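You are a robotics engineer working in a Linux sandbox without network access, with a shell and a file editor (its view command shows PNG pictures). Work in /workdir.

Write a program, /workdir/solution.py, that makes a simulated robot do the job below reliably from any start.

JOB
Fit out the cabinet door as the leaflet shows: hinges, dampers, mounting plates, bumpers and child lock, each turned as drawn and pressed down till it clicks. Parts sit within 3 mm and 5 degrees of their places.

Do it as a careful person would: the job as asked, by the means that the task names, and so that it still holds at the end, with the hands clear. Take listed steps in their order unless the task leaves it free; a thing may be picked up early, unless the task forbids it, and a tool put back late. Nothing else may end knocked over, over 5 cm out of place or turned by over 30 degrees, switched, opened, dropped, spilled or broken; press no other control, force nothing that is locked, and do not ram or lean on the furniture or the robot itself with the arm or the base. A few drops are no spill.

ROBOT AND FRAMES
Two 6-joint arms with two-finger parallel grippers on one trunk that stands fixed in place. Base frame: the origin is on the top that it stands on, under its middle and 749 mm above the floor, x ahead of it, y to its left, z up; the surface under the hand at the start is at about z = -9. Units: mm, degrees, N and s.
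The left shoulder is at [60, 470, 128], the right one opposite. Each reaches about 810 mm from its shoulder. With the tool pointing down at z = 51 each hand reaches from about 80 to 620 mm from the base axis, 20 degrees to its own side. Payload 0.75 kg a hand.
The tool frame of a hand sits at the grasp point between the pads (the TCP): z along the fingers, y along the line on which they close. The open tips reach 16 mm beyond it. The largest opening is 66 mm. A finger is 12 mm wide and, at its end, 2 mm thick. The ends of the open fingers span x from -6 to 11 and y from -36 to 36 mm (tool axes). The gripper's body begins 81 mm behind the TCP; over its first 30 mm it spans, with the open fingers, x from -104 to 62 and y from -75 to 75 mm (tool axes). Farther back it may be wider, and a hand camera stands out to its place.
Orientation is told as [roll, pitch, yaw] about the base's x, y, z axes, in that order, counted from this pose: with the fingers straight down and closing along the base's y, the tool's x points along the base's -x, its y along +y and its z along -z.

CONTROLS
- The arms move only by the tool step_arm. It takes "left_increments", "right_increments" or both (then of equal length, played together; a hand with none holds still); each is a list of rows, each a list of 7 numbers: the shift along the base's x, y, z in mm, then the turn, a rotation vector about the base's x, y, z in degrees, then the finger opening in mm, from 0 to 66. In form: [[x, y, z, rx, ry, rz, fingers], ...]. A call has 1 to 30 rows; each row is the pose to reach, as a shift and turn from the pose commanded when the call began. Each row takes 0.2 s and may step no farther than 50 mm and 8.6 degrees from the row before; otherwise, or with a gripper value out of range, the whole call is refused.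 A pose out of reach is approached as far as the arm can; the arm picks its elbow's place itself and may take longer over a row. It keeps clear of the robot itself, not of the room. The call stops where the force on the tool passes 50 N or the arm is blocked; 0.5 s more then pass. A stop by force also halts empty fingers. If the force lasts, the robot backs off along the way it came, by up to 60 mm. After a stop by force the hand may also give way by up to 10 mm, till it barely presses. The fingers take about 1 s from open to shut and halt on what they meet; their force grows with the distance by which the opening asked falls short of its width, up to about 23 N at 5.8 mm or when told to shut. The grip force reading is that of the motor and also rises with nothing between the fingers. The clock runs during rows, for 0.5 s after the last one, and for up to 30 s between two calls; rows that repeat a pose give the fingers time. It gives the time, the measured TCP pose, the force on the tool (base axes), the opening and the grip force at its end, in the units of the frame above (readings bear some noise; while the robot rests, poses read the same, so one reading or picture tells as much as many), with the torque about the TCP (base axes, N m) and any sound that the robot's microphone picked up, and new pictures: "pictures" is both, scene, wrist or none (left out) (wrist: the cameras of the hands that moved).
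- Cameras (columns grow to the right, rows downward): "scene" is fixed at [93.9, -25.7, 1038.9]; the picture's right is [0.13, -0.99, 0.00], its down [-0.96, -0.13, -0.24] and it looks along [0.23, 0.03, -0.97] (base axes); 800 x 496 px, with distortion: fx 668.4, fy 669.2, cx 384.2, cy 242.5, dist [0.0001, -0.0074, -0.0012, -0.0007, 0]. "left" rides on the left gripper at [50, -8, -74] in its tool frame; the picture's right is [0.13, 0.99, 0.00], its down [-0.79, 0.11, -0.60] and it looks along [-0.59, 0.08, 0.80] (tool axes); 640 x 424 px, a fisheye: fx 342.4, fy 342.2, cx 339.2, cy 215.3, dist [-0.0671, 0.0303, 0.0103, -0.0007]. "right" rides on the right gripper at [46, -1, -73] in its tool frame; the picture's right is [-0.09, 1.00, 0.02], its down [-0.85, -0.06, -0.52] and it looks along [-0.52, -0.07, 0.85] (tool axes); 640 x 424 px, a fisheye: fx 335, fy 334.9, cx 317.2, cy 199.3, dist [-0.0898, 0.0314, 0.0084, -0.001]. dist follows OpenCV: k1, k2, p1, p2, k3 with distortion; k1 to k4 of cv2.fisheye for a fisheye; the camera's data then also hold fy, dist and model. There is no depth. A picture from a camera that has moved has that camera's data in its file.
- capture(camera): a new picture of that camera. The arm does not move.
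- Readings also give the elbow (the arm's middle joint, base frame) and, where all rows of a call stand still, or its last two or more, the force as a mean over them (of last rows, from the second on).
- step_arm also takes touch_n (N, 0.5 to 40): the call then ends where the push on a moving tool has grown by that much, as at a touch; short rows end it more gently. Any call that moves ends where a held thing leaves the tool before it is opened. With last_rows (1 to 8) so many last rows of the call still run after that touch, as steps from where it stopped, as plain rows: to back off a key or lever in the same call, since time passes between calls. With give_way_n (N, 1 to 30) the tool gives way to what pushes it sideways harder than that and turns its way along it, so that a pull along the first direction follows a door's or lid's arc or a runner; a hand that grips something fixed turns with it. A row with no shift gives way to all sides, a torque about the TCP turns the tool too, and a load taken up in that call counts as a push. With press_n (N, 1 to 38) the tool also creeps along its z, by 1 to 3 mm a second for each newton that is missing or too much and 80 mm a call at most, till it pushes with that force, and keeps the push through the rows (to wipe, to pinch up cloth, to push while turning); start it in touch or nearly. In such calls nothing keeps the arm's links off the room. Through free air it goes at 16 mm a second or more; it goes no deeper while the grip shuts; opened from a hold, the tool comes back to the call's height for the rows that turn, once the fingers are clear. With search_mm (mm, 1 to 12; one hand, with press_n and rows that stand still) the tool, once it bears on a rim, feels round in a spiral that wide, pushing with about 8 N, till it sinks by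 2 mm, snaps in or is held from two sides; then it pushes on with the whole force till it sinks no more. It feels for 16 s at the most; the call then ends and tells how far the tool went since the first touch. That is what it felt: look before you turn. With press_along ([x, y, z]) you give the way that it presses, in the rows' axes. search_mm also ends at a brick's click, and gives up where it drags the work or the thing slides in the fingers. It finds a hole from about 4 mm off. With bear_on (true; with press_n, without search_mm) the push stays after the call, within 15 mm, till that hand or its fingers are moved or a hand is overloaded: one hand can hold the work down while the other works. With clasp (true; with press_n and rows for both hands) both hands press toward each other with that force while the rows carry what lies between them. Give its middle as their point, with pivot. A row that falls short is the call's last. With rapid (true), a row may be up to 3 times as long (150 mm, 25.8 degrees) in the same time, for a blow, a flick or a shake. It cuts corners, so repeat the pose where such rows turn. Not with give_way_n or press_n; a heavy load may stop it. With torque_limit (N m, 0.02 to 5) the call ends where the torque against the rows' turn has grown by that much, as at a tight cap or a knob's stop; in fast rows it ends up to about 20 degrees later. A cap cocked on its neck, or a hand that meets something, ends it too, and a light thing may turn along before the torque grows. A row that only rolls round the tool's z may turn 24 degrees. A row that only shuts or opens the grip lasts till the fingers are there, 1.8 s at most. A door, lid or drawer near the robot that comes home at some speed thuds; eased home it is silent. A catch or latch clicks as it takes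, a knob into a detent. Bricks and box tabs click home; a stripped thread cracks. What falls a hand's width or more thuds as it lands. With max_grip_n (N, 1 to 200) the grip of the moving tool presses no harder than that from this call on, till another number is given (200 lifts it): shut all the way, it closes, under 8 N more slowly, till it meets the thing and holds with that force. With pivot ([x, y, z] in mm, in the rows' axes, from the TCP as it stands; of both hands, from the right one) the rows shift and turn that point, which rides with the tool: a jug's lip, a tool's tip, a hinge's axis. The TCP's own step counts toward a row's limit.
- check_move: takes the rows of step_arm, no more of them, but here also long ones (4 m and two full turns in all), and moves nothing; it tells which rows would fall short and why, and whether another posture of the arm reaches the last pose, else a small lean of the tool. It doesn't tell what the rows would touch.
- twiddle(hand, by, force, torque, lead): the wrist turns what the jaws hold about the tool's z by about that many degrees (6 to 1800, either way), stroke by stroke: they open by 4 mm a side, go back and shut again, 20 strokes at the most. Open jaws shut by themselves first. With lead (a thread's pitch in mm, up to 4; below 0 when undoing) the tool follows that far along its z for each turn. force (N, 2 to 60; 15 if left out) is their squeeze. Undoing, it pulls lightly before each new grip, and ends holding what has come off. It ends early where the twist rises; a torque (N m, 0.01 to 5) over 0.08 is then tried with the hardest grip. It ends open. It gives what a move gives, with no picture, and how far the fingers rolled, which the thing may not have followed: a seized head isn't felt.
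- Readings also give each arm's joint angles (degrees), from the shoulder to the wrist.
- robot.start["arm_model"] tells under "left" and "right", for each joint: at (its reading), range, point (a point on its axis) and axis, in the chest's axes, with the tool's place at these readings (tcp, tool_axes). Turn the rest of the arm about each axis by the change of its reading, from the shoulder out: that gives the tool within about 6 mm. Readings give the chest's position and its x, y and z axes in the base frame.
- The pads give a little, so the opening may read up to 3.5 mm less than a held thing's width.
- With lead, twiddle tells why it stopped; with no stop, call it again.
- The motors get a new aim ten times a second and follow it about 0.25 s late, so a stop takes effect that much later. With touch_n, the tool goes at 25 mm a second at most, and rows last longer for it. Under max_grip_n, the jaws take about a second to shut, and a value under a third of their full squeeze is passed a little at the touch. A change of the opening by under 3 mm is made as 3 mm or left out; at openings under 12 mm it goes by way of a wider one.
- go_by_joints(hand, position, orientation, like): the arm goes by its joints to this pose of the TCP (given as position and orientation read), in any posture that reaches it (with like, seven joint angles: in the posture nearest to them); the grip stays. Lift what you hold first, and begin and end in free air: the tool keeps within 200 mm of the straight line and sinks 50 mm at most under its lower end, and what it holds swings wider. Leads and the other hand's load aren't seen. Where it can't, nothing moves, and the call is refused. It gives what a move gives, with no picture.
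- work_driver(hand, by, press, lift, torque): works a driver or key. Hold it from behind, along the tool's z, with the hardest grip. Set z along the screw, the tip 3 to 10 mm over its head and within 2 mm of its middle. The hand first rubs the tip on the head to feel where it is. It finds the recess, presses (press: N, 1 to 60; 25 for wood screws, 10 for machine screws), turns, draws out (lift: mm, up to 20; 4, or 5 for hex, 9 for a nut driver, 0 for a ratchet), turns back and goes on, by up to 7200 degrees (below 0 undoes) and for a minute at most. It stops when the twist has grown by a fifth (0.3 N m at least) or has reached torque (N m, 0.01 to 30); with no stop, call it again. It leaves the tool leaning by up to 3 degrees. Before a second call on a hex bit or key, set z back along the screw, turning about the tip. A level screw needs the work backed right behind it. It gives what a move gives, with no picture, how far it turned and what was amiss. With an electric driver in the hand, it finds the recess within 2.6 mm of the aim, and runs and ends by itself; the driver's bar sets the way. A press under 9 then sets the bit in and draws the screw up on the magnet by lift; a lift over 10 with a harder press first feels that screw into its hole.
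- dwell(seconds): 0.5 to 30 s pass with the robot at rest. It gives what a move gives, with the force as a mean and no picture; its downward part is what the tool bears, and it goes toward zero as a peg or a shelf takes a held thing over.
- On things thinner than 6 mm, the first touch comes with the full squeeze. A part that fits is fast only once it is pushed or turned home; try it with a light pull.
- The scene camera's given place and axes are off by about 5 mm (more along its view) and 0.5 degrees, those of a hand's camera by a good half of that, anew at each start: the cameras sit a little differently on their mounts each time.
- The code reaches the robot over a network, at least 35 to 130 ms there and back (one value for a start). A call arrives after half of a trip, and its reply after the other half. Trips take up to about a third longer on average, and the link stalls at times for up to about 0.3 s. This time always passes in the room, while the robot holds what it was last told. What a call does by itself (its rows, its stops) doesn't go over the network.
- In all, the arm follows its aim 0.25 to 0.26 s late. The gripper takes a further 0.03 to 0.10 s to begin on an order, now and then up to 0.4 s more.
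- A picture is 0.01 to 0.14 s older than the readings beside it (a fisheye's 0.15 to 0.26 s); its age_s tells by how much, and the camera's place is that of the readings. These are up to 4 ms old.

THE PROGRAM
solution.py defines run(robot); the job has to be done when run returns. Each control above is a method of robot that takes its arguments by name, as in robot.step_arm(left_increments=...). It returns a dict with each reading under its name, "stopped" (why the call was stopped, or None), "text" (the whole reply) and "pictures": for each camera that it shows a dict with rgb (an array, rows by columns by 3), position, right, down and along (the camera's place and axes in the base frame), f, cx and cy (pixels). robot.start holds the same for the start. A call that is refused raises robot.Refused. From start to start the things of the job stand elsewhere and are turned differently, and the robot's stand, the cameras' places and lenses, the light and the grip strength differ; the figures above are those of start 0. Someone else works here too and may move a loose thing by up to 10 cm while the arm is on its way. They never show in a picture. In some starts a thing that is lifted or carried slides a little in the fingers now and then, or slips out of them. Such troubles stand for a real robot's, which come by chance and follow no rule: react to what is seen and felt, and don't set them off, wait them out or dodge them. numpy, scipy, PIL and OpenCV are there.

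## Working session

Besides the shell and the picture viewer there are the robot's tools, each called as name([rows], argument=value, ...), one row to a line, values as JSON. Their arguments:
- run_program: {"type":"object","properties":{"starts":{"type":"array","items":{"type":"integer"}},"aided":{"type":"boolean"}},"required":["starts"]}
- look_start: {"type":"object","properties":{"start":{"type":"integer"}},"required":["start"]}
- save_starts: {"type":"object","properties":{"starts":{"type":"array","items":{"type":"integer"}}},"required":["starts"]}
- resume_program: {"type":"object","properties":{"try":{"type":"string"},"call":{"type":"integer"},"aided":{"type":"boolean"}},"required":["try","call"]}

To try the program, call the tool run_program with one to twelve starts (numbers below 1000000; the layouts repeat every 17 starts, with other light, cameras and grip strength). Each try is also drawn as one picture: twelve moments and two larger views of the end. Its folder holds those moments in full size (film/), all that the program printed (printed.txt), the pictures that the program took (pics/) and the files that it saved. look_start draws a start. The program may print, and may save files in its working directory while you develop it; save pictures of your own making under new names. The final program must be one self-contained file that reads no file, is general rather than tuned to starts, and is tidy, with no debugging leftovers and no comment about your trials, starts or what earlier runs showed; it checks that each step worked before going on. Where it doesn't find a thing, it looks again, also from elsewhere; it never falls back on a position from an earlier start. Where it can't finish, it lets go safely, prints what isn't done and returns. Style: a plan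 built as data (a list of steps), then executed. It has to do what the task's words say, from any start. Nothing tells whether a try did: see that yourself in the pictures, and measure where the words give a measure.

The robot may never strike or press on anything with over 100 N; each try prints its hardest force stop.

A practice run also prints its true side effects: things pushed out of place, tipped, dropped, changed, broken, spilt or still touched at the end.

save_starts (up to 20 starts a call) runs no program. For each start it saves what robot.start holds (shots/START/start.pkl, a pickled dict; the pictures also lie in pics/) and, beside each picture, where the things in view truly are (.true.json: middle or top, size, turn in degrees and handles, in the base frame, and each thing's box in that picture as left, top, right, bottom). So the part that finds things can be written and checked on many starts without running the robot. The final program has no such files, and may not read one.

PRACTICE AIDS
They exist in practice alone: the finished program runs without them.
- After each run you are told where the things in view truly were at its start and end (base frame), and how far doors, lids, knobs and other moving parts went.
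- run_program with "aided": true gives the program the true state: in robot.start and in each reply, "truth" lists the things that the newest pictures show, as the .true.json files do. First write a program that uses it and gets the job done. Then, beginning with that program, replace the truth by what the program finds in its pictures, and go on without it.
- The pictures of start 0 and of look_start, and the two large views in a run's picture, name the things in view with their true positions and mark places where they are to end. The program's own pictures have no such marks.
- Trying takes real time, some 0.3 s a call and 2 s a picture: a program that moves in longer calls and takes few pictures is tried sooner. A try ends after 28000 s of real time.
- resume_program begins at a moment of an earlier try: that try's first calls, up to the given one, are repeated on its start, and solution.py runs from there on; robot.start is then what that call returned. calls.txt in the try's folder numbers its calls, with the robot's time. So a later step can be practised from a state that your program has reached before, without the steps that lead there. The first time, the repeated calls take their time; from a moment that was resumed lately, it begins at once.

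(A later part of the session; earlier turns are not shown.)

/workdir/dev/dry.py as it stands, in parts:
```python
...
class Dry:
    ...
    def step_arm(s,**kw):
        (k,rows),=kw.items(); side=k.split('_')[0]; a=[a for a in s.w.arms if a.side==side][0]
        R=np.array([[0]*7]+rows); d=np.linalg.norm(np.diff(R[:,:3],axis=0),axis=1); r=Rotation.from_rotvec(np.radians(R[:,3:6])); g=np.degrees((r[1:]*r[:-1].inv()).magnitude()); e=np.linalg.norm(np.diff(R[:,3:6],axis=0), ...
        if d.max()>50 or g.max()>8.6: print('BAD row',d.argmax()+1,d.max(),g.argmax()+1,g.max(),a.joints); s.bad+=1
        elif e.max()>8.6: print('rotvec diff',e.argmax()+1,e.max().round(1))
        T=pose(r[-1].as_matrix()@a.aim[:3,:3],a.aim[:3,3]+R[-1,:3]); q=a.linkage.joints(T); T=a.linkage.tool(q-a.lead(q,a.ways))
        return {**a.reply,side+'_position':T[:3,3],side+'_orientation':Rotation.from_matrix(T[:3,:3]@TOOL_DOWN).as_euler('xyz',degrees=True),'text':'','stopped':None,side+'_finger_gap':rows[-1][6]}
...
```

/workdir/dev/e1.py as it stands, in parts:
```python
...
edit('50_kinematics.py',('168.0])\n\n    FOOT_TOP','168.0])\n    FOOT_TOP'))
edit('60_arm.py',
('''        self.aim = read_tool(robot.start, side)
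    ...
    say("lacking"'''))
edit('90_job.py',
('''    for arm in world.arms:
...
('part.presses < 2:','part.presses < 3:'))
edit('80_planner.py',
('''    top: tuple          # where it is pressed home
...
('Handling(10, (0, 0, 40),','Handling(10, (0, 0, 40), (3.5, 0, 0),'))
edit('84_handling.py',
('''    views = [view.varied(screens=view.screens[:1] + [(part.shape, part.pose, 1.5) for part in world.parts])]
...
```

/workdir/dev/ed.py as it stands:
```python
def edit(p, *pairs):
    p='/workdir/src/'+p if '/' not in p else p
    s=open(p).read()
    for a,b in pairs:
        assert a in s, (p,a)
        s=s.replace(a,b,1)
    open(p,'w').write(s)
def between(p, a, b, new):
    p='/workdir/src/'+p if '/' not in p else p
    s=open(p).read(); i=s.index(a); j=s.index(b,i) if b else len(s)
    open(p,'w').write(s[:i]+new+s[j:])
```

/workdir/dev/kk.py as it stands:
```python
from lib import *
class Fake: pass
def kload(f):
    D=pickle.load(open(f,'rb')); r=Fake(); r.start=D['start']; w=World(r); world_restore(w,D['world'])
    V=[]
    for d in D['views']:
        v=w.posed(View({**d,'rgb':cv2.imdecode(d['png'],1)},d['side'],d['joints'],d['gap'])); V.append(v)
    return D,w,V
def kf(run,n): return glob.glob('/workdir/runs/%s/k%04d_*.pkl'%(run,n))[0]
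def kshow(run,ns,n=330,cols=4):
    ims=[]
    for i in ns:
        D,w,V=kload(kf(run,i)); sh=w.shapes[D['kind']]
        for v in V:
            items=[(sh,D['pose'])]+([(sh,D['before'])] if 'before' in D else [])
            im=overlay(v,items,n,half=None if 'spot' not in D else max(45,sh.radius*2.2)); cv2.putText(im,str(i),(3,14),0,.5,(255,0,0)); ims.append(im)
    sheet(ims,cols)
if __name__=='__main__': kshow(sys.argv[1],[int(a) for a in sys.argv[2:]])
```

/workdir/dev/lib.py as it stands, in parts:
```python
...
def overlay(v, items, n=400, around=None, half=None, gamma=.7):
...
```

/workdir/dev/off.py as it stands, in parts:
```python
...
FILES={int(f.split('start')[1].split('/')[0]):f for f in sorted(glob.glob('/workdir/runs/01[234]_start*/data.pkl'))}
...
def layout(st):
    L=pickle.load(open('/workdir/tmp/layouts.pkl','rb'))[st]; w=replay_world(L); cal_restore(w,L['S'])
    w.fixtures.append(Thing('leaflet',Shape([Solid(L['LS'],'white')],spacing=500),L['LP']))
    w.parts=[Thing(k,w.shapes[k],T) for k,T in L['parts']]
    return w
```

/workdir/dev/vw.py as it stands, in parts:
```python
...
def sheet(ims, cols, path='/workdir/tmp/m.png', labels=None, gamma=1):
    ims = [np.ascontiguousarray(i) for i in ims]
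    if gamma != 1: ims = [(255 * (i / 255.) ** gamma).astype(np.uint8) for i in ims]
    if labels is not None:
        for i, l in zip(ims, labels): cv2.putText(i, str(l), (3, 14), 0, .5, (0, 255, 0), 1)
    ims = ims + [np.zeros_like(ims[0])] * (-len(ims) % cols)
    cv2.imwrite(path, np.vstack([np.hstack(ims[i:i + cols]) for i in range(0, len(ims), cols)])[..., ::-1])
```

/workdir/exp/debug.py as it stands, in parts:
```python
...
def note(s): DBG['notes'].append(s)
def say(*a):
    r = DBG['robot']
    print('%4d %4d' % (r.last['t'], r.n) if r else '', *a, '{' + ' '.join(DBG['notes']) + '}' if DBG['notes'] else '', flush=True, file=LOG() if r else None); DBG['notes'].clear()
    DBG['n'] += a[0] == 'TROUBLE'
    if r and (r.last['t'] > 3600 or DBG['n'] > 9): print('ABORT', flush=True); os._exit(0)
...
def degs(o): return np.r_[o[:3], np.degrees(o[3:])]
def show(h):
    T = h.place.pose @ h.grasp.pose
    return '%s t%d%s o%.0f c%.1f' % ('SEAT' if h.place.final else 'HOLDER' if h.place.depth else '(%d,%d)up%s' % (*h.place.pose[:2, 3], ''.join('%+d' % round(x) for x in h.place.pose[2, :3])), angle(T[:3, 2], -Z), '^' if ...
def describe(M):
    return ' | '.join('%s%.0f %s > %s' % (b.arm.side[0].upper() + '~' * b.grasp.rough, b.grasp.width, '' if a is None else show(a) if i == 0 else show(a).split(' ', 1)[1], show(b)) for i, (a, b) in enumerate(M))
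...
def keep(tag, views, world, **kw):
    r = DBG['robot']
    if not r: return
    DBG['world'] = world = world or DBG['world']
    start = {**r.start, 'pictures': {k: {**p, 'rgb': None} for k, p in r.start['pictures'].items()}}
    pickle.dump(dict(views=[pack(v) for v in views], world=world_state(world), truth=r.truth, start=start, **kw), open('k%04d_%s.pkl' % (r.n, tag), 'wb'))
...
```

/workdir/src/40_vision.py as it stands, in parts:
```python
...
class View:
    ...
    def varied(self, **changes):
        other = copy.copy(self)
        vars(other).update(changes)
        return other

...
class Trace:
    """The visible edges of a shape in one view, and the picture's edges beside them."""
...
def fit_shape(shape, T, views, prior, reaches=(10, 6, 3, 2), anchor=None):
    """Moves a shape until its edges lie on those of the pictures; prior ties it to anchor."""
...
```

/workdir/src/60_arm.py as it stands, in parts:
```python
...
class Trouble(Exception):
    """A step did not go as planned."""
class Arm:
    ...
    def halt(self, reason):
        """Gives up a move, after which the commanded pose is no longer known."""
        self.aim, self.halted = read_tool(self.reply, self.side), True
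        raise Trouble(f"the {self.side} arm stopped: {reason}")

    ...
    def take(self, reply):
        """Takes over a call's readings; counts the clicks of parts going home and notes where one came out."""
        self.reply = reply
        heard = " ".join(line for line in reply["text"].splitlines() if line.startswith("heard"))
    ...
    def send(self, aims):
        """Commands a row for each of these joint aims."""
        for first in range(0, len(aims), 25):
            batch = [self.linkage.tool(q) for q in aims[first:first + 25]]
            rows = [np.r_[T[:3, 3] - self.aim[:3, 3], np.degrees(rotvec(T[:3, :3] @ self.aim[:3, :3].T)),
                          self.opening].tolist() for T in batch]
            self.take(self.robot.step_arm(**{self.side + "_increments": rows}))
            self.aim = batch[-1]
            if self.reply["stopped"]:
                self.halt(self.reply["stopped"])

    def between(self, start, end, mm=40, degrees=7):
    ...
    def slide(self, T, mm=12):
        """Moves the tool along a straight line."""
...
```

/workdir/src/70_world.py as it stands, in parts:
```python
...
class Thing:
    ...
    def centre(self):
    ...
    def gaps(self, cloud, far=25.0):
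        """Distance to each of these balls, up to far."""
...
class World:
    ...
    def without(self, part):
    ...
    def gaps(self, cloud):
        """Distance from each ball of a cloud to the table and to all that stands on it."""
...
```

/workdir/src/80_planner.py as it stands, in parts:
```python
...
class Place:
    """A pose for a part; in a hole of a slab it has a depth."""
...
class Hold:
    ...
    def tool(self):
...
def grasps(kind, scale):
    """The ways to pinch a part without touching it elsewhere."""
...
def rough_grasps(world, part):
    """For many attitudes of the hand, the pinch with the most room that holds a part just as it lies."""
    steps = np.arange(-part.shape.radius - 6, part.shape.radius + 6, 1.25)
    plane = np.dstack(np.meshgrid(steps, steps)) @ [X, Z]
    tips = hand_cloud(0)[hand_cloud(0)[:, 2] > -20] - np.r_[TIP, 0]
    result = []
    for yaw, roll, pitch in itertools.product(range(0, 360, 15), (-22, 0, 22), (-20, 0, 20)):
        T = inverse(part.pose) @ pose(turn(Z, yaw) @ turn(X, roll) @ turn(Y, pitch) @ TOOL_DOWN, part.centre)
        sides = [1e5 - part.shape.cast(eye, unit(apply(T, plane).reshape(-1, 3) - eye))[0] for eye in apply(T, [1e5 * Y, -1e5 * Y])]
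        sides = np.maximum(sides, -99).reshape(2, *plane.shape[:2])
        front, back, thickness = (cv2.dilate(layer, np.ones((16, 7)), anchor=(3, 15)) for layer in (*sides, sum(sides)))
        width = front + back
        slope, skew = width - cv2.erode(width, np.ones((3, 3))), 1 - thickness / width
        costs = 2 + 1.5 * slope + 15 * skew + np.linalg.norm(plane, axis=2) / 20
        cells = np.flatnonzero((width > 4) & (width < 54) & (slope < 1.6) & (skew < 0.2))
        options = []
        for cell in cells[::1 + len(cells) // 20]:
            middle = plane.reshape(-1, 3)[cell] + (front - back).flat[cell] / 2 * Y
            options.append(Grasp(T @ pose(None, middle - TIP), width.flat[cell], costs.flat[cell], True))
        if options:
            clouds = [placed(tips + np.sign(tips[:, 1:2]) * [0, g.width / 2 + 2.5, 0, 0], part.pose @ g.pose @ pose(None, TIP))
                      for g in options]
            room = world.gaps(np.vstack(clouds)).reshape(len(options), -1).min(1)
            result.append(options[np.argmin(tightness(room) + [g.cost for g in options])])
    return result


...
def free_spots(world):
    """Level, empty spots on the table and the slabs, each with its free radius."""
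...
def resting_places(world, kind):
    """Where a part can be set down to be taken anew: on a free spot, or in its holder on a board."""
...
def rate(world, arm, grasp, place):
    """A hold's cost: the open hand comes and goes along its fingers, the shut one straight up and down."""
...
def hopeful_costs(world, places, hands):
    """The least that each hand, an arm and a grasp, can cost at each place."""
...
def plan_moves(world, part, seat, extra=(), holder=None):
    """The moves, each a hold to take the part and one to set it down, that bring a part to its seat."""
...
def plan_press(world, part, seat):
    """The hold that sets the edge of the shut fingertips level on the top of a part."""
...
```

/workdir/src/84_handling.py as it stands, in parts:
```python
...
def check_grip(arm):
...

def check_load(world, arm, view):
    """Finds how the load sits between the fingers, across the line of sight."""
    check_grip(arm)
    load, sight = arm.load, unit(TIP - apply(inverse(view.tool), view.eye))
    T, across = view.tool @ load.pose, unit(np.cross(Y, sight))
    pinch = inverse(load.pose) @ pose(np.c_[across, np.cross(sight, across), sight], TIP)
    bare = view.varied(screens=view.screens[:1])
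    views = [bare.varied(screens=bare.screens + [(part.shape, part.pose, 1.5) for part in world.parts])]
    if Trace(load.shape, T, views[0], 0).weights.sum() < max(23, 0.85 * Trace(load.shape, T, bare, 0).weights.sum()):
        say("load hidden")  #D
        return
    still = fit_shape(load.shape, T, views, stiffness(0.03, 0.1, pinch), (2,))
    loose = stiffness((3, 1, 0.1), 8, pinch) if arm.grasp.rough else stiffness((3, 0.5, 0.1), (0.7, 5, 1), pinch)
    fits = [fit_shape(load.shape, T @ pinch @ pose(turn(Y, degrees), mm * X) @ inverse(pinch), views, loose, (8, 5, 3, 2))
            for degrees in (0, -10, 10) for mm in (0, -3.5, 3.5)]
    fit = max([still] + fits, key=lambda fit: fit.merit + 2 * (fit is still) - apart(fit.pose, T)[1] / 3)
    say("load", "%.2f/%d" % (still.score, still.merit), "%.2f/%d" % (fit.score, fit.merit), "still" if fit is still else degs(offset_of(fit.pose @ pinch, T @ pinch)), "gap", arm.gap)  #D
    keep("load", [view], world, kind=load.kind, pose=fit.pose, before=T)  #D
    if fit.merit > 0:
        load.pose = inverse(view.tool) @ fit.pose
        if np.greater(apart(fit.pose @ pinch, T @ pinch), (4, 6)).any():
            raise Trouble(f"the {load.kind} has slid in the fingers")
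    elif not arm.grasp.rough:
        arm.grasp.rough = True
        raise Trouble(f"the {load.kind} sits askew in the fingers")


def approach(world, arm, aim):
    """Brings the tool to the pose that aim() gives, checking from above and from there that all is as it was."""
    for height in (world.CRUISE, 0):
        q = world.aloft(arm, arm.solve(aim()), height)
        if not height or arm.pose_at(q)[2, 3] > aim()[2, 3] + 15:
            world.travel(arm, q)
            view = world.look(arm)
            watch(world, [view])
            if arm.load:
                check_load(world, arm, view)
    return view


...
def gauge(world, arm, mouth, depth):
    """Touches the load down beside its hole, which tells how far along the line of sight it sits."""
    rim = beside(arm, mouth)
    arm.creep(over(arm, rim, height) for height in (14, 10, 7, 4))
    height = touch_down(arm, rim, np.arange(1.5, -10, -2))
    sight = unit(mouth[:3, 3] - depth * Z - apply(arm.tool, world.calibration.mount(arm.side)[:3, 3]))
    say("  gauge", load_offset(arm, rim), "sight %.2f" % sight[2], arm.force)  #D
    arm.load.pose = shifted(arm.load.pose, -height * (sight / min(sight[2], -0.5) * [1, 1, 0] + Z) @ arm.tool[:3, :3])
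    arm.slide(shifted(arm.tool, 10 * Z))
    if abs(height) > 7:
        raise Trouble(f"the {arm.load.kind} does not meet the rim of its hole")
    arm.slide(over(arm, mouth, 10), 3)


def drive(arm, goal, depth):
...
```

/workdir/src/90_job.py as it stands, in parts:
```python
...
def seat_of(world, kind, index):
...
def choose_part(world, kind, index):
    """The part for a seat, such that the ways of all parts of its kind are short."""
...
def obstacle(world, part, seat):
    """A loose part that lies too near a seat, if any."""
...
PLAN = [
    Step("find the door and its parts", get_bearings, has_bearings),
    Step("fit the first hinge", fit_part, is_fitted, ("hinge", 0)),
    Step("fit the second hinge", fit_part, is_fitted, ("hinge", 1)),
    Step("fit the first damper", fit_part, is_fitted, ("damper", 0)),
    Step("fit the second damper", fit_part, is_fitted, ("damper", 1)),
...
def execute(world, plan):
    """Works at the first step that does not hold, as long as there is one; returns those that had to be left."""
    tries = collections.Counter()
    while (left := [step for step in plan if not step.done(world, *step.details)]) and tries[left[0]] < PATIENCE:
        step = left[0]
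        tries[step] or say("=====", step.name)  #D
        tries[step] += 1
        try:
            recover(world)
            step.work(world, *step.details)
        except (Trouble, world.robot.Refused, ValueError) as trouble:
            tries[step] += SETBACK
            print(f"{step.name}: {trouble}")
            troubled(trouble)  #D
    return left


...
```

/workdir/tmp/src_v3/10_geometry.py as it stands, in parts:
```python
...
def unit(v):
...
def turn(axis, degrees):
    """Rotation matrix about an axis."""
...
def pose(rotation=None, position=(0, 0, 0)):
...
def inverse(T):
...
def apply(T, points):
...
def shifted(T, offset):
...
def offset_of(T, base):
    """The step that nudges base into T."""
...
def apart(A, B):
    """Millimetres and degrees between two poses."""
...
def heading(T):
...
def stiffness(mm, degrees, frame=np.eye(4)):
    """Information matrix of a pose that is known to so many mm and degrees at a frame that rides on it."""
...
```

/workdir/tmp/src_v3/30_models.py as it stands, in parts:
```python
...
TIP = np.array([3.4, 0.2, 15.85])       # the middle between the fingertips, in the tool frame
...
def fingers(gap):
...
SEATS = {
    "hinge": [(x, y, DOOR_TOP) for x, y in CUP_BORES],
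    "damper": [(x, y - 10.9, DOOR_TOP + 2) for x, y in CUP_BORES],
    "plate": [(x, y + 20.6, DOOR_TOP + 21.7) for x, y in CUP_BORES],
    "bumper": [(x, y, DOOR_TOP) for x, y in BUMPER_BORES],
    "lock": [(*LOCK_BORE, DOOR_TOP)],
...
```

View /workdir/tmp/m.png

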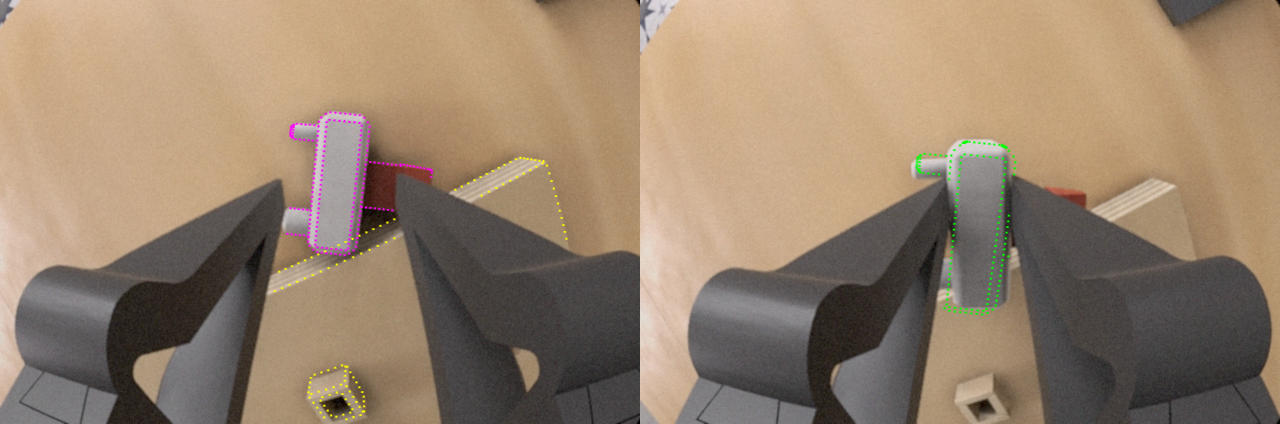

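```bash
cd /workdir/dev && export OMP_NUM_THREADS=1 OPENBLAS_NUM_THREADS=1 && python3 - <<'E'
from ed import *
edit('80_planner.py',
('''            room = world.gaps(np.vstack(clouds)).reshape(len(options), -1).min(1)
''','''            room, play = (thing.gaps(np.vstack(clouds)).reshape(len(options), -1).min(1) for thing in (world, part))
            for option, mm in zip(options, play):
                option.cost += 2 * max(2 - mm, 0) ** 2
'''))
between('84_handling.py','def check_load','def approach','''def fit_load(arm, view):
    """The load's fit as it was held, turned or shifted across the line of sight, or else slid down."""
    shape, T = arm.load.shape, view.tool @ arm.load.pose
    sight = unit(TIP - apply(inverse(view.tool), view.eye))
    across, down = unit(np.cross(Y, sight)), unit(view.tool[2, 1] * view.tool[:3, 1] - Z)
    pinch = inverse(arm.load.pose) @ pose(np.c_[across, np.cross(sight, across), sight], TIP)
    play, turns = (1, 8) if arm.grasp.rough else (0.5, (0.7, 5, 1))
    fits = [fit_shape(shape, T, [view], stiffness(0.03, 0.1, pinch), (2,))]
    for degrees, mm in itertools.product((0, -10, 10), (0, -3.5, 3.5)):
        guess = T @ pinch @ pose(turn(Y, degrees), mm * X) @ inverse(pinch)
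        fits.append(fit_shape(shape, guess, [view], stiffness((3, play, 0.1), turns, pinch), (8, 5, 3, 2)))
    if max(fit.score for fit in fits) < 0.5:
        for mm in np.arange(4, 0.7 * shape.radius, 4):
            fits.append(fit_shape(shape, shifted(T, mm * down), [view], stiffness((3, play, 3), turns, pinch), (12, 8, 5, 3, 2)))
    note("still %.2f/%d" % (fits[0].score, fits[0].merit))  #D
    return max(fits, key=lambda fit: fit.merit + 2 * (fit is fits[0]) - sum(apart(fit.pose @ pinch, T @ pinch)) / 3)


def check_load(world, arm, view):
    """Checks that the load is still there and, if it shows well enough, how it sits between the fingers."""
    check_grip(arm)
    load, bare = arm.load, view.varied(screens=view.screens[:1])
    view = bare.varied(screens=bare.screens + [(part.shape, part.pose, 1.5) for part in world.parts])
    whole, shown = (Trace(load.shape, view.tool @ load.pose, each, 0).weights.sum() for each in (bare, view))
    if shown < max(23, 0.85 * whole):
        say("load hidden", round(shown), round(whole))  #D
        return
    fit, tip = fit_load(arm, view), pose(None, TIP)
    slip = apart(inverse(fit.pose) @ view.tool @ tip, inverse(load.pose) @ tip)
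    say("load", "%.2f/%d" % (fit.score, fit.merit), degs(offset_of(inverse(fit.pose) @ view.tool @ tip, inverse(load.pose) @ tip)) if sum(slip) > .3 else "", "gap", arm.gap)  #D
    keep("load", [view], world, kind=load.kind, pose=fit.pose, before=view.tool @ load.pose)  #D
    if fit.merit > 0:
        load.pose = inverse(view.tool) @ fit.pose
        if np.greater(slip, (4, 6)).any():
            raise Trouble(f"the {load.kind} has slid in the fingers")
    elif not arm.grasp.rough and fit.evidence < 0:
        arm.grasp.rough = True
        raise Trouble(f"the {load.kind} sits askew in the fingers")


''')
E
cat > c7.py <<'E'
from kk import *
from multiprocessing import Pool
def job(f):
    D,w,V=kload(f); v=V[0]; a=[a for a in w.arms if a.side==v.side][0]
    if not a.load: return
    bare=v.varied(screens=v.screens[:1]); v=bare.varied(screens=bare.screens + [(part.shape, part.pose, 1.5) for part in w.parts])
    T=v.tool@a.load.pose; whole, shown = (Trace(a.load.shape, T, each, 0).weights.sum() for each in (bare, v))
    if shown<max(23,.85*whole): return f,a.load.kind,None,shown,whole
    fit=fit_load(a,v); tip=pose(None,TIP); c=apply(T,a.load.shape.centre)
    tr=min([np.array(t['centre']) for t in D['truth'] if a.load.kind in t['name'] and 'board' not in t['name']]+[c*0],key=lambda t:np.linalg.norm(t-c))
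    return f,a.load.kind,degs(offset_of(inverse(fit.pose) @ v.tool @ tip, inverse(a.load.pose) @ tip)),fit,(tr[2]-c[2],apply(fit.pose,a.load.shape.centre)[2]-c[2],a.grasp.rough)
F=sorted(glob.glob('/workdir/runs/019_*/k*_load.pkl')); print(len(F))
with Pool() as p: R=[r for r in p.map(job,F,1) if r]
print(collections.Counter((r[1],r[4]<23) for r in R if r[2] is None), collections.Counter(r[1] for r in R))
np.set_printoptions(precision=1)
for f,k,o,fit,z in R:
    if o is not None and (abs(o[2])>2 or abs(z[0])>3.5 or fit.score<.45): print(f.split('start')[1][:9],k,'%.2f/%d/%d'%(fit.score,fit.merit,fit.evidence),o,'true dz %.1f fit dz %.1f %d'%z)
E
time python3 c7.py | sed 's/  */ /g'
```

```text
285
Counter({('bumper', np.True_): 16, ('damper', np.False_): 13}) Counter({'hinge': 91, 'damper': 85, 'bumper': 66, 'lock': 23, 'plate': 20})
122/k0300 hinge 0.65/38/42 [ 1.8 -0.1 -22.2 -0.2 3.6 -0.1] true dz -23.6 fit dz -22.8 0
122/k0302 hinge 0.66/39/42 [ 1.8 -0.2 -22.2 -0.2 3.6 -0.1] true dz -23.6 fit dz -22.8 1
122/k0306 hinge 0.66/40/44 [ 2.4 0.1 -23.1 0. 3.3 0.1] true dz -22.2 fit dz -23.8 1
122/k0309 hinge 0.58/34/40 [ 2.4 0. -21.9 -0.4 0.9 0.2] true dz -20.7 fit dz -22.1 1
122/k0430 damper 0.60/24/29 [ 1.8 -0.2 -3.6 0.2 -3. 0.5] true dz 0.1 fit dz -3.8 0
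122/k0539 damper 0.44/9/14 [-0. 0. 0. 0. 0. -0.] true dz 1.3 fit dz 0.0 0
122/k0585 damper 0.58/19/23 [ 0.9 0.1 -4. -0. -0.8 -0.1] true dz -3.4 fit dz -3.7 0
127/k0248 hinge 0.68/41/45 [ 6. -0.3 -19.7 1. 0.8 0.2] true dz -20.9 fit dz -20.7 0
127/k0250 hinge 0.66/39/45 [ 6. -0.3 -19.7 1. 0.8 0.2] true dz -20.9 fit dz -20.7 1
127/k0253 hinge 0.71/42/44 [ 6.7 -0. -21.5 0.6 3.2 0.3] true dz -22.4 fit dz -22.9 1
127/k0256 hinge 0.66/38/42 [ 6.3 -0. -20.7 0.4 1. 0.2] true dz -21.8 fit dz -21.8 1
127/k0294 hinge 0.29/-9/-6 [-0.3 0.6 -0.1 0.5 7.7 -0.1] true dz -23.0 fit dz -1.1 0
127/k0296 hinge 0.29/-8/-4 [-0.1 0.8 -0.1 0.6 7.5 -0.2] true dz -23.0 fit dz -1.0 1
127/k0300 hinge 0.65/37/37 [ 11.8 -0.1 -20.6 0.5 0.3 -0.3] true dz -22.4 fit dz -23.4 1
127/k0303 hinge 0.33/-2/-6 [-0.3 -0.1 -0.2 -1.3 9.6 -0.7] true dz -22.7 fit dz -1.5 1
127/k1265 lock 0.44/9/11 [ 1.1 1.1 -1.7 -3.1 -6.8 4.1] true dz -0.8 fit dz -3.5 1
127/k1272 lock 0.54/19/21 [-2. 0.5 -3.1 2.4 12.4 1.9] true dz 1.1 fit dz -0.3 1
127/k1276 lock 0.56/21/24 [-2.5 0.1 -3. -0.4 14.5 0.8] true dz 1.2 fit dz -0.2 1
127/k1278 lock 0.57/22/25 [ 0.5 0.2 -2.1 1.2 2.7 1.5] true dz -0.1 fit dz -1.4 1
135/k0386 hinge 0.51/18/24 [ 3. -0.1 -5.8 0.5 5.5 0.4] true dz -1.3 fit dz -5.4 0
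135/k0394 hinge 0.40/4/5 [-0.5 0.8 -0.1 0.9 4.1 1.7] true dz 29.9 fit dz 1.0 0
135/k0396 hinge 0.37/2/5 [-0. 0. 0. -0. 0. -0.] true dz 26.1 fit dz 0.0 0
135/k0399 hinge 0.39/5/3 [-0.1 0.2 -0. -0.7 0.4 0.4] true dz 25.6 fit dz 0.1 0
135/k0402 hinge 0.39/4/6 [ 0. -0. 0. 0.1 -0. 0. ] true dz 25.6 fit dz -0.0 0
135/k0509 hinge 0.31/-5/-7 [-0.6 -0.4 -0.3 0.4 -6.8 0.1] true dz 31.0 fit dz 0.7 0
135/k0511 hinge 0.30/-7/-10 [-0.5 -0.4 -0.3 0.4 -6.8 0.2] true dz 31.0 fit dz 0.7 1
135/k0515 hinge 0.31/-5/-11 [-0.3 -1.1 -0.3 -0.2 -6.8 -0. ] true dz 30.4 fit dz 0.6 1
135/k0518 hinge 0.32/-4/-8 [-0.2 -0.6 -0.2 0.2 -6.8 0. ] true dz 30.5 fit dz 0.7 1
135/k0578 hinge 0.37/3/-1 [-5.3 -0.3 10.2 -0.8 -0.8 -0.1] true dz 27.0 fit dz 11.6 0
135/k0580 hinge 0.31/-5/-12 [-4.7 -1. 9.3 -1.9 -0.9 -1.6] true dz 27.0 fit dz 10.5 1
135/k0583 hinge 0.42/13/5 [-6.4 -0.8 12.2 1. -0.2 0.2] true dz 27.0 fit dz 13.7 1
135/k0586 hinge 0.41/11/4 [-6.3 -0.8 11.9 1.1 -0.3 0.2] true dz 26.8 fit dz 13.4 1
135/k0647 hinge 0.30/-3/-5 [ 0.3 -0.6 0.1 0.6 7.5 0.4] true dz 28.5 fit dz -1.2 0
135/k0649 hinge 0.30/-4/-8 [-4.2 -0.2 4.4 -0.2 3. -0.2] true dz 28.5 fit dz 5.3 1
135/k0652 hinge 0.37/2/-3 [ 1.3 -0.6 1. -0.9 -6.3 -0.1] true dz 28.4 fit dz 1.4 1
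137/k0872 damper 0.35/0/-1 [ 2.7 0.1 4.5 0.9 -5.1 0.2] true dz 34.7 fit dz 2.8 1
137/k0876 damper 0.32/-1/-6 [ 4.8 0.4 2.5 1.3 -5.9 1.2] true dz 35.5 fit dz 0.3 1
137/k0879 damper 0.33/-1/-2 [-2.3 0.3 -1. 0.6 -6.8 2.2] true dz 35.0 fit dz -1.8 1
137/k1081 damper 0.50/11/13 [ 0.7 0.1 -3.2 0.2 -0.5 0. ] true dz -3.2 fit dz -3.3 0
137/k1084 damper 0.50/11/14 [ 1.2 0.2 -3.3 -0. -1.3 -0.1] true dz -1.9 fit dz -3.3 0
137/k1179 damper 0.28/-3/-6 [ 3.5 -1.2 1.8 1.1 4.5 0.6] true dz 40.4 fit dz 2.2 0
real	0m22.343s
user	0m42.988s
sys	0m0.910s
```

```bash
cd /workdir/dev && export OMP_NUM_THREADS=1 OPENBLAS_NUM_THREADS=1 && python3 - <<'E'
from kk import *
ims=[]
for run,n in (('019_start135',386),('019_start135',394),('019_start135',509),('019_start135',578),('019_start122',430),('019_start137',872),('019_start137',1179),('019_start127',303)):
    D,w,V=kload(kf(run,n)); sh=w.shapes[D['kind']]
    ims.append(overlay(V[0],[(sh,D.get('before',D['pose']))],320))
sheet(ims,4)
E
cd ..; ./lg 019_start135 | awk '$1>602 && $1<1000' | grep -vE ' load | pick | at ' | cut -c1-150
```

```text
 622 377 shut [-0.8 0.1 1.1 0.1 -0.1 -0.2] [-2 3 0.6] gap 16.9/17.6 
 625 380 release L18 > SEAT t39^ o7 c0.8 
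 642 391 gauge [3.9 -8.4 28.8] sight -1.00 [-1.8 4.4 17.4] 
 643 392 TROUBLE the hinge does not meet the rim of its hole 
 644 394 TROUBLE the hinge has slid in the fingers 
 645 396 release L18 > SEAT t53^ o7 c1.4 
 657 407 gauge [-0.8 -0.3 4.8] sight -0.98 [0 1.8 8.3] 
 666 414 tap [0 0.] [1.9 0.4 -0.3] [0.5 -0.2 0.3] [3.5 -0.5 7.7] 
 673 421 tap [0 0.] [-0.8 0.6 -0.5] [0.3 -0.3 0.2] [0.3 0.8 6.4] 
 682 428 tap [0.2 -0.2] [0.2 -0.6 -0.1] [0.4 0 0.1] [1.9 -0.2 5.6] 
 689 435 tap [0.2 0.5] [-1 -0.2 -0.7] [0.4 0.1 -0.2] [-0.2 2.3 5.6] 
 696 442 tap [0.5 0.5] [-0.2 1.4 -3.4] [-0.2 -0.2 0 ] [0.8 -1.1 3.1] 
 706 451 tap [0.5 0.2] [0 -1.1 -0.8] [0.4 0.1 -0.1] [0.4 1.9 5.8] {2:2.3 2:-5.3}
 714 458 tap [0.5 0.2] [-0.4 0.2 -3.3] [-0.1 -0.4 0.1] [-0.2 1.2 3.5] 
 715 459 down [-2.1 1.1 0.7] [0.9 0 2.1] clicks 0 {2:0.7}
 747 477 examine [415 -11 49.] hinge 4 1 0.62/128 up [0 0 1.] off [-1.5 -13.2 10.5 -1.4 0.2 -2.5] 
 747 477 plan R18 (416,3)up+0+0+1 t11^ o7 c0.3 > SEAT t9^ o7 c0.3 
 764 491 shut [0.6 -0.9 1.8 -0.1 -0.1 0 ] [-4.9 -7.9 0.3] gap 16.9/17.6 
 767 494 release R18 > SEAT t9^ o7 c0.3 
 779 505 gauge [3.8 5.5 23.5] sight -0.99 [-5.4 -4.9 18.7] 
 780 506 TROUBLE the hinge does not meet the rim of its hole 
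 782 509 TROUBLE the hinge sits askew in the fingers 
 783 511 release R~18 > (426,-429)up+0+0+1 t9^ o7 c0.1 | R18 t19^ o7 c0.3 > SEAT t20^ o7 c0.4 
 810 530 down [-4.7 0.5 -20.1] [1.6 -0.3 2.8] clicks 0 
 832 545 examine [418 -428 13.] hinge 4 1 0.61/142 up [0 0 1.] off [-1.2 -9.3 25.6 0.8 -1.6 0.2] 
 832 545 plan R18 (416,-438)up+0+0+1 t19^ o7 c0.3 > SEAT t20^ o7 c0.4 
 855 560 shut [-0.1 -0.2 2 -0.1 0.2 -0.1] [2.3 2.2 3.5] gap 16.9/17.6 
 858 563 release R18 > SEAT t20^ o7 c0.4 
 877 575 gauge [3.5 9.6 27.5] sight -1.00 [3.2 3 22.4] 
 878 576 TROUBLE the hinge does not meet the rim of its hole 
 879 578 TROUBLE the hinge sits askew in the fingers 
 880 580 release R~18 > (426,-426)up+0+0+1 t19^ o7 c0.3 | R18 t30^ o7 c0.4 > SEAT t30^ o7 c0.4 
 904 598 down [-8.3 -0.7 -19.9] [1.2 -0.5 2.5] clicks 0 
 927 615 examine [411 -428 12.] hinge 4 1 0.63/158 up [0 0 1.] off [-0.7 -0.1 27 0.6 2.6 -0.4] 
 927 615 plan R18 (411,-425)up+0+0+1 t29^ o7 c0.4 > SEAT t30^ o7 c0.4 
 952 630 shut [-1 0.3 1.9 0.5 0.2 0.1] [-6.7 0.6 0.3] gap 16.9/17.6 
 955 633 release R18 > SEAT t30^ o7 c1.2 
 970 644 gauge [3.7 8.1 27.6] sight -1.00 [2.1 3.7 20.7] 
 972 645 TROUBLE the hinge does not meet the rim of its hole 
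 973 647 TROUBLE the hinge sits askew in the fingers 
 974 649 release R~18 > (426,-426)up+0+0+1 t30^ o7 c0.4 | R18 t9v o7 c0.2 > SEAT t10v o7 c0.6 
 981 652 TROUBLE the hinge has slid in the fingers 
```

View /workdir/tmp/m.png

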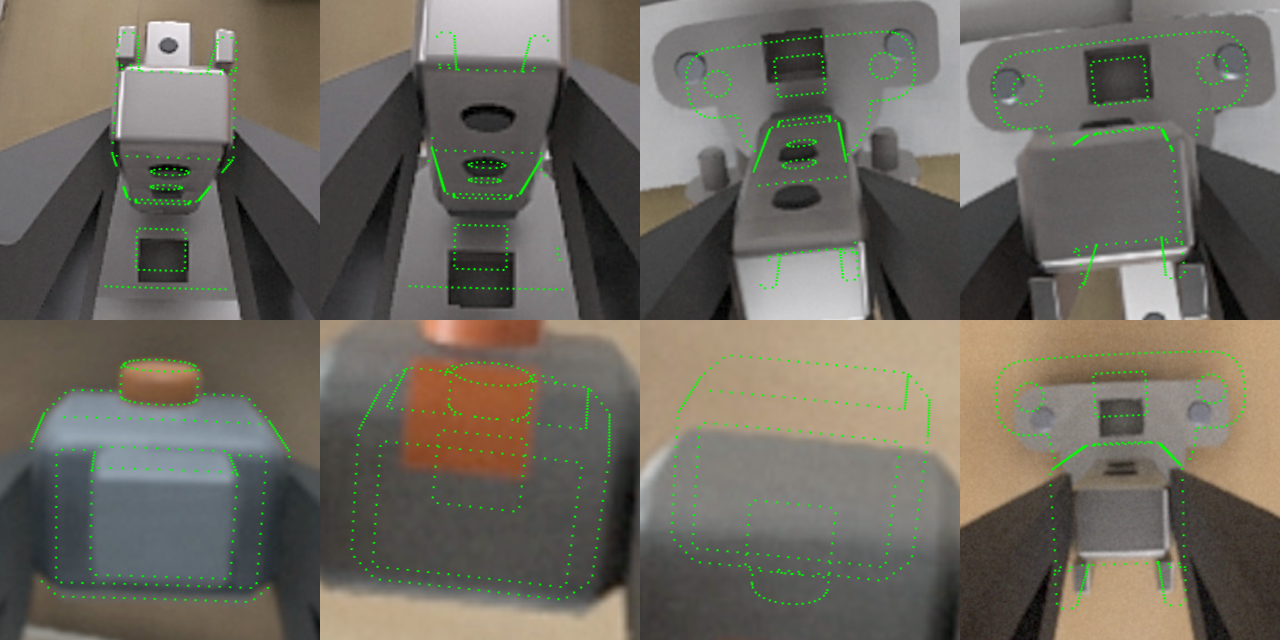

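```bash
cd /workdir/dev && export OMP_NUM_THREADS=1 OPENBLAS_NUM_THREADS=1 && python3 - <<'E'
from ed import *
edit('84_handling.py',
('''        for mm in np.arange(4, 0.7 * shape.radius, 4):
            fits.append(fit_shape(shape, shifted(T, mm * down), [view], stiffness((3, play, 3), turns, pinch), (12, 8, 5, 3, 2)))
''','''        for drop, mm in itertools.product(np.arange(4, 0.7 * shape.radius, 4), (0, -3.5, 3.5)):
            guess = shifted(T, drop * down + mm * view.tool[:3, :3] @ across)
            fits.append(fit_shape(shape, guess, [view], stiffness((3, play, 3), turns, pinch), (12, 8, 5, 3, 2)))
'''),
('''    arm.load.pose = shifted(arm.load.pose, -height * (sight / min(sight[2], -0.5) * [1, 1, 0] + Z) @ arm.tool[:3, :3])
    arm.slide(shifted(arm.tool, 10 * Z))
    if abs(height) > 7:
        raise Trouble(f"the {arm.load.kind} does not meet the rim of its hole")
''','''    arm.slide(shifted(arm.tool, 10 * Z))
    if abs(height) > 7:
        arm.grasp.rough = True
        raise Trouble(f"the {arm.load.kind} does not meet the rim of its hole")
    arm.load.pose = shifted(arm.load.pose, -height * (sight / min(sight[2], -0.5) * [1, 1, 0] + Z) @ arm.tool[:3, :3])
'''))
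edit('90_job.py',
('''        except (Trouble, world.robot.Refused, ValueError) as trouble:
''','''        except (Trouble, world.robot.Refused, ValueError) as trouble:
'''))
edit('60_arm.py',
('''            self.take(self.robot.step_arm(**{self.side + "_increments": rows}))
''','''            try:
                self.take(self.robot.step_arm(**{self.side + "_increments": rows}))
            except self.robot.Refused as refusal:
                self.halt(refusal)
'''))
E
python3 c7.py | sed 's/  */ /g' | grep -v '^13[57]' | cut -c1-110; cat > g2.py <<'E'
from off import *
from multiprocessing import Pool
def job(st):
    w=layout(st); out=['L%d'%(st%17)]
    for kind,seats in SEATS.items():
        for i in range(len(seats)):
            p=choose_part(w,kind,i); seat=seat_of(w,kind,i); t0=time.time()
            with w.without(p):
                M=plan_moves(w,p,seat); hard=not M or M[0][0].cost>4
                if hard: M=plan_moves(w,p,seat,rough_grasps(w,p))
            if hard or len(M)>3 or max(h.cost for m in M for h in m)>4: out.append('   %s %.0fs %s'%(kind,time.time()-t0,describe(M) if M else 'NO PLAN'))
            p.pose=seat.pose; p.clicked=True
            h=plan_press(w,p,seat)
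            if h.cost>4: out.append('   press %s %s'%(kind,show(h)))
    return '\n'.join(out)
if __name__=='__main__':
    with Pool() as p: print('\n'.join(p.map(job,[int(a) for a in sys.argv[1:]] or list(FILES),1)))
E
time python3 g2.py | cut -c1-200
```

```text
285
Counter({('bumper', np.True_): 16, ('damper', np.False_): 13}) Counter({'hinge': 91, 'damper': 85, 'bumper': 6
122/k0300 hinge 0.65/38/42 [ 1.8 -0.1 -22.2 -0.2 3.6 -0.1] true dz -23.6 fit dz -22.8 0
122/k0302 hinge 0.66/39/42 [ 1.8 -0.2 -22.2 -0.2 3.6 -0.1] true dz -23.6 fit dz -22.8 1
122/k0306 hinge 0.66/41/44 [ 2.4 0.1 -23.1 0. 3.3 0.1] true dz -22.2 fit dz -23.7 1
122/k0309 hinge 0.58/34/40 [ 2.4 0. -21.9 -0.4 0.9 0.2] true dz -20.7 fit dz -22.1 1
122/k0430 damper 0.60/24/29 [ 1.8 -0.2 -3.6 0.2 -3. 0.5] true dz 0.1 fit dz -3.8 0
122/k0539 damper 0.44/9/14 [-0. 0. 0. 0. 0. -0.] true dz 1.3 fit dz 0.0 0
122/k0585 damper 0.58/19/23 [ 0.9 0.1 -4. -0. -0.8 -0.1] true dz -3.4 fit dz -3.7 0
127/k0248 hinge 0.68/41/45 [ 6. -0.3 -19.7 1. 0.8 0.2] true dz -20.9 fit dz -20.7 0
127/k0250 hinge 0.66/39/45 [ 6. -0.3 -19.7 1. 0.8 0.2] true dz -20.9 fit dz -20.7 1
127/k0253 hinge 0.71/42/44 [ 6.7 -0. -21.5 0.6 3.2 0.3] true dz -22.4 fit dz -23.0 1
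127/k0256 hinge 0.66/38/42 [ 6.3 -0. -20.7 0.4 1. 0.2] true dz -21.8 fit dz -21.8 1
127/k0294 hinge 0.63/38/46 [ 12.7 -0.1 -20. 0.4 -0.7 -0.4] true dz -23.0 fit dz -22.9 0
127/k0296 hinge 0.62/36/45 [ 12.7 -0.2 -19.9 0.4 -0.7 -0.4] true dz -23.0 fit dz -22.9 1
127/k0300 hinge 0.66/41/45 [ 12.8 -0.1 -20.1 0.4 -0.7 -0.3] true dz -22.4 fit dz -23.2 1
127/k0303 hinge 0.66/38/44 [ 12.3 0.1 -19.4 -0.2 1.2 -0.4] true dz -22.7 fit dz -22.5 1
127/k1265 lock 0.44/9/11 [ 1.1 1.1 -1.7 -3.1 -6.8 4.1] true dz -0.8 fit dz -3.5 1
127/k1267 lock 0.57/21/26 [-0.8 -0.2 -2.2 -1.6 6.8 3.9] true dz 1.3 fit dz -0.6 1
127/k1272 lock 0.56/20/23 [-2. 0.5 -3.1 2.4 12.7 2. ] true dz 1.1 fit dz -0.3 1
127/k1276 lock 0.57/22/25 [-2.5 0. -3. -0.5 14.4 0.6] true dz 1.2 fit dz -0.2 1
127/k1278 lock 0.58/22/25 [ 0.5 0.2 -2.1 1.1 2.7 1.5] true dz -0.1 fit dz -1.4 1
L7
L0
   bumper 7s R14 (326,-340)up+0+1+0 t51v o2 c5.6 > SEAT t40^ o7 c1.0
L1
   bumper 10s R~17 (414,-100)up+0+1+0 t14^ o7 c1.5 > (323,45)up+0+1+0 t2 o7 c1.6 | L13 t49v o7 c2.5 > SEAT t40^ o7 c1.4
L2
L3
L4
L5
L6
L8
   bumper 7s L15 (365,215)up+0+1+0 t42v o7 c5.3 > SEAT t50^ o7 c1.8
   bumper 31s R~14 (346,-177)up+0+1+1 t0 o7 c2.5 > (380,70)up+0+1+0 t38^ o7 c2.8 | L15 t39v o7 c1.3 > SEAT t50^ o7 c2.0
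   lock 6s R~43 (299,-349)up+0+1+0 t0 o7 c1.7 > (422,-390)up+0+1+0 t0 o7 c1.5 | R49 t49v o7 c1.6 > SEAT t40^ o7 c1.1
L9
   damper 7s L~28 (207,425)up+0+1+0 t0 o7 c2.9 > (330,45)up+0+1+0 t1 o7 c1.4 | R24 t49v o7 c1.7 > (331,40)up+0+0+1 t40^ o7 c0.8 | L24 t9^ o7 c0.2 > SEAT t9^ o7 c0.2
   bumper 13s R14 (221,236)up+0+1+0 t43v o3 c8.5 > SEAT t50^ o7 c2.6
   bumper 14s R~18 (230,-240)up+0+1+0 t20^ o7 c1.7 > (330,40)up+0+1+0 t17^ o7 c1.6 | R14 t49v o7 c2.3 > SEAT t40^ o7 c1.2
L10
   bumper 15s L~10 (237,409)up+0+1+0 t14^ o7 c3.5 > (384,90)up+0+1+0 t4 o7 c2.3 | R13 t49v o7 c2.6 > SEAT t40^ o7 c1.5
L11
L12
   bumper 19s R~11 (325,-127)up+0+1+0 t14^ o7 c2.7 > (149,-19)up+0+1+0 t5 o7 c2.9 | R14 t49v o7 c2.2 > SEAT t40^ o7 c1.1
L13
L14
   hinge 5s NO PLAN
L15
   bumper 34s R~17 (406,-225)up+0+1+0 t21 o4 c3.4 > (344,20)up+0+1+0 t19 o7 c2.5 | R15 t49v o7 c2.0 > SEAT t40^ o7 c0.9
L16
   hinge 6s R~13 (440,-139)up-1-1+0 t0 o7 c1.5 > (357,80)up+0-1+0 t45v o7 c2.7 | L18 t39v o7 c1.3 > SEAT t39^ o7 c0.8
real	4m38.220s
user	8m57.577s
sys	0m3.046s
```

```bash
cd /workdir/dev && export OMP_NUM_THREADS=1 OPENBLAS_NUM_THREADS=1 && python3 - <<'E'
from off import *
st=[s for s in FILES if s%17==14][0]
w=layout(st)
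for p in w.parts: print(p.kind,p.centre.round(),p.pose[2,:3])
for i in range(2):
    p=choose_part(w,'hinge',i); seat=seat_of(w,'hinge',i); o=obstacle(w,p,seat); print(i,seat.pose[:3,3],o and o.kind)
    with w.without(p):
        M=plan_moves(w,p,seat); print(describe(M))
E
ls -d ../runs/*start116 ../runs/*start14
```

```text
hinge [443. 279.  22.] [0.01 1.   0.08]
damper [396. 293.  29.] [0.01 0.01 1.  ]
plate [296. 332.  49.] [-0.   -0.02  1.  ]
bumper [239. 361.   7.] [-0.01  1.   -0.03]
hinge [ 405. -347.   11.] [ 0.    0.95 -0.31]
damper [ 249. -126.   13.] [-0.01  0.02 -1.  ]
plate [ 309. -274.   49.] [-0.  0.  1.]
bumper [ 158. -273.    6.] [-0.06  1.   -0.04]
lock [ 135. -315.   12.] [ 0.01  1.   -0.01]
0 [215.5  150.63  19.91] None
L18 (458,256)up+0+1+0 t35^ o2 c3.2 > SEAT t50v o7 c2.9
1 [394.37 121.43  19.91] None

../runs/005_start14
../runs/014_start116
```

```bash
cd /workdir/dev && export OMP_NUM_THREADS=1 OPENBLAS_NUM_THREADS=1 && python3 - <<'E'
from off import *
st=116
w=layout(st); print(w.table,[(t.kind,t.centre.round(),round(heading(t.pose))) for t in w.slabs.values()])
p=choose_part(w,'hinge',1); seat=seat_of(w,'hinge',1); print(p.centre)
with w.without(p):
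    hands=[(a,g) for a in w.arms for g in grasps('hinge',w.scale)]
    places=[Place(p.pose),seat]+resting_places(w,'hinge')
    C=hopeful_costs(w,places,hands); print(C.shape,np.isfinite(C[0]).sum(),np.isfinite(C[1]).sum())
    for r in (0,1): print([(hands[c][0].side[0],round(rate(w,*hands[c],places[r]).cost,1)) for c in np.argsort(C[r])[:12]])
    print([(s.round(),round(r)) for s,r in free_spots(w)], p.shape.radius)
E
```

```text
-1.2384110898458975 [('door', array([290.,  44.,  10.]), -9), ('right board', array([ 281., -239.,   18.]), -82), ('left board', array([351., 315.,  18.]), -21)]
[ 405.41 -346.89   10.83]
(398, 316) 40 62
[('r', np.float64(1.2)), ('r', np.float64(0.6)), ('r', np.float64(0.7)), ('r', np.float64(0.8)), ('r', np.float64(0.2)), ('r', np.float64(1.4)), ('r', np.float64(0.3)), ('r', np.float64(0.3)), ('r', np.float64(1.1)), ('r', np.float64(0.3)), ('r', np.float64(0.3)), ('r', np.float64(0.8))]
[('l', np.float64(0.2)), ('l', np.float64(0.2)), ('l', np.float64(0.3)), ('l', np.float64(0.3)), ('l', np.float64(0.3)), ('l', np.float64(0.3)), ('l', np.float64(0.3)), ('l', np.float64(0.3)), ('l', np.float64(0.4)), ('l', np.float64(0.4)), ('l', np.float64(0.4)), ('l', np.float64(0.4))]
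[(array([290.,  44.,  15.]), 57), (array([ 152., -108.,   -1.]), 55), (array([170., 238.,  -1.]), 55), (array([236., 430.,  -1.]), 56), (array([ 460., -318.,   -1.]), 56), (array([ 350., -378.,   -1.]), 55), (array([ 256., -392.,   -1.]), 56), (array([450., 458.,  -1.]), 56), (array([ 440., -412.,   -1.]), 103), (array([ 314., -468.,   -1.]), 74), (array([ 502., -484.,   -1.]), 58), (array([332., 260.,  23.]), 49), (array([358., 488.,  -1.]), 50), (array([ 430., -144.,   -1.]), 48), (array([ 236., -232.,   23.]), 48), (array([510., 334.,  -1.]), 48)] 47.29808874687832
```

```bash
cd /workdir/dev && export OMP_NUM_THREADS=1 OPENBLAS_NUM_THREADS=1 && python3 - <<'E'
from off import *
import lib
st=116
w=layout(st)
p=choose_part(w,'hinge',1); seat=seat_of(w,'hinge',1)
log=[]
r0=lib.rate
def r(*a):
    h=r0(*a); log.append(h); return h
lib.rate=r
with w.without(p): M=plan_moves(w,p,seat)
print(len(log),M)
for h in log[:8]+log[-4:]: print(h.arm.side,show(h))
with w.without(p):
    hands=[(a,g) for a in w.arms for g in grasps('hinge',w.scale)]
    places=[Place(p.pose),seat]+resting_places(w,'hinge')
    C=hopeful_costs(w,places,hands); n=len(hands)//2
    print(collections.Counter((tuple(apply(q.pose,p.shape.centre)[:2].round()),bool(np.isfinite(c[:n]).any()),bool(np.isfinite(c[n:]).any())) for q,c in zip(places,C)))
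E
```

```text
0 []
Counter({((np.float64(290.0), np.float64(44.0)), True, True): 36, ((np.float64(152.0), np.float64(-108.0)), True, True): 36, ((np.float64(236.0), np.float64(430.0)), True, False): 36, ((np.float64(460.0), np.float64(-318.0)), False, True): 36, ((np.float64(350.0), np.float64(-378.0)), False, True): 36, ((np.float64(256.0), np.float64(-392.0)), False, True): 36, ((np.float64(450.0), np.float64(458.0)), True, False): 36, ((np.float64(440.0), np.float64(-412.0)), False, True): 36, ((np.float64(314.0), np.float64(-468.0)), False, True): 36, ((np.float64(502.0), np.float64(-484.0)), False, True): 36, ((np.float64(170.0), np.float64(238.0)), True, False): 19, ((np.float64(170.0), np.float64(238.0)), True, True): 17, ((np.float64(405.0), np.float64(-347.0)), False, True): 1, ((np.float64(395.0), np.float64(123.0)), True, True): 1})
```

```bash
cd /workdir/dev && export OMP_NUM_THREADS=1 OPENBLAS_NUM_THREADS=1 && python3 - <<'E'
from off import *
import lib
st=116
w=layout(st)
p=choose_part(w,'hinge',1); seat=seat_of(w,'hinge',1)
c0=lib.cheapest_moves
def c(costs,tolls,starts,ends):
    m=c0(costs,tolls,starts,ends); print(np.isnan(costs).sum(),np.isnan(tolls).sum(),tolls[:6],ends[:4],m,np.isfinite(costs[:2]).sum(1),np.argwhere(np.isnan(costs))[:5]); return m
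lib.cheapest_moves=c
with w.without(p): M=plan_moves(w,p,seat)
print(p.pose,np.linalg.det(p.pose[:3,:3]))
E
```

```text
0 0 [ inf  inf 5.11 5.11 5.11 5.11] [False  True False False] [] [40 62] []
[[  -0.77    0.2     0.61  388.2 ]
 [   0.64    0.24    0.73 -367.47]
 [   0.      0.95   -0.31   17.89]
 [   0.      0.      0.      1.  ]] 0.9999999999999996
```

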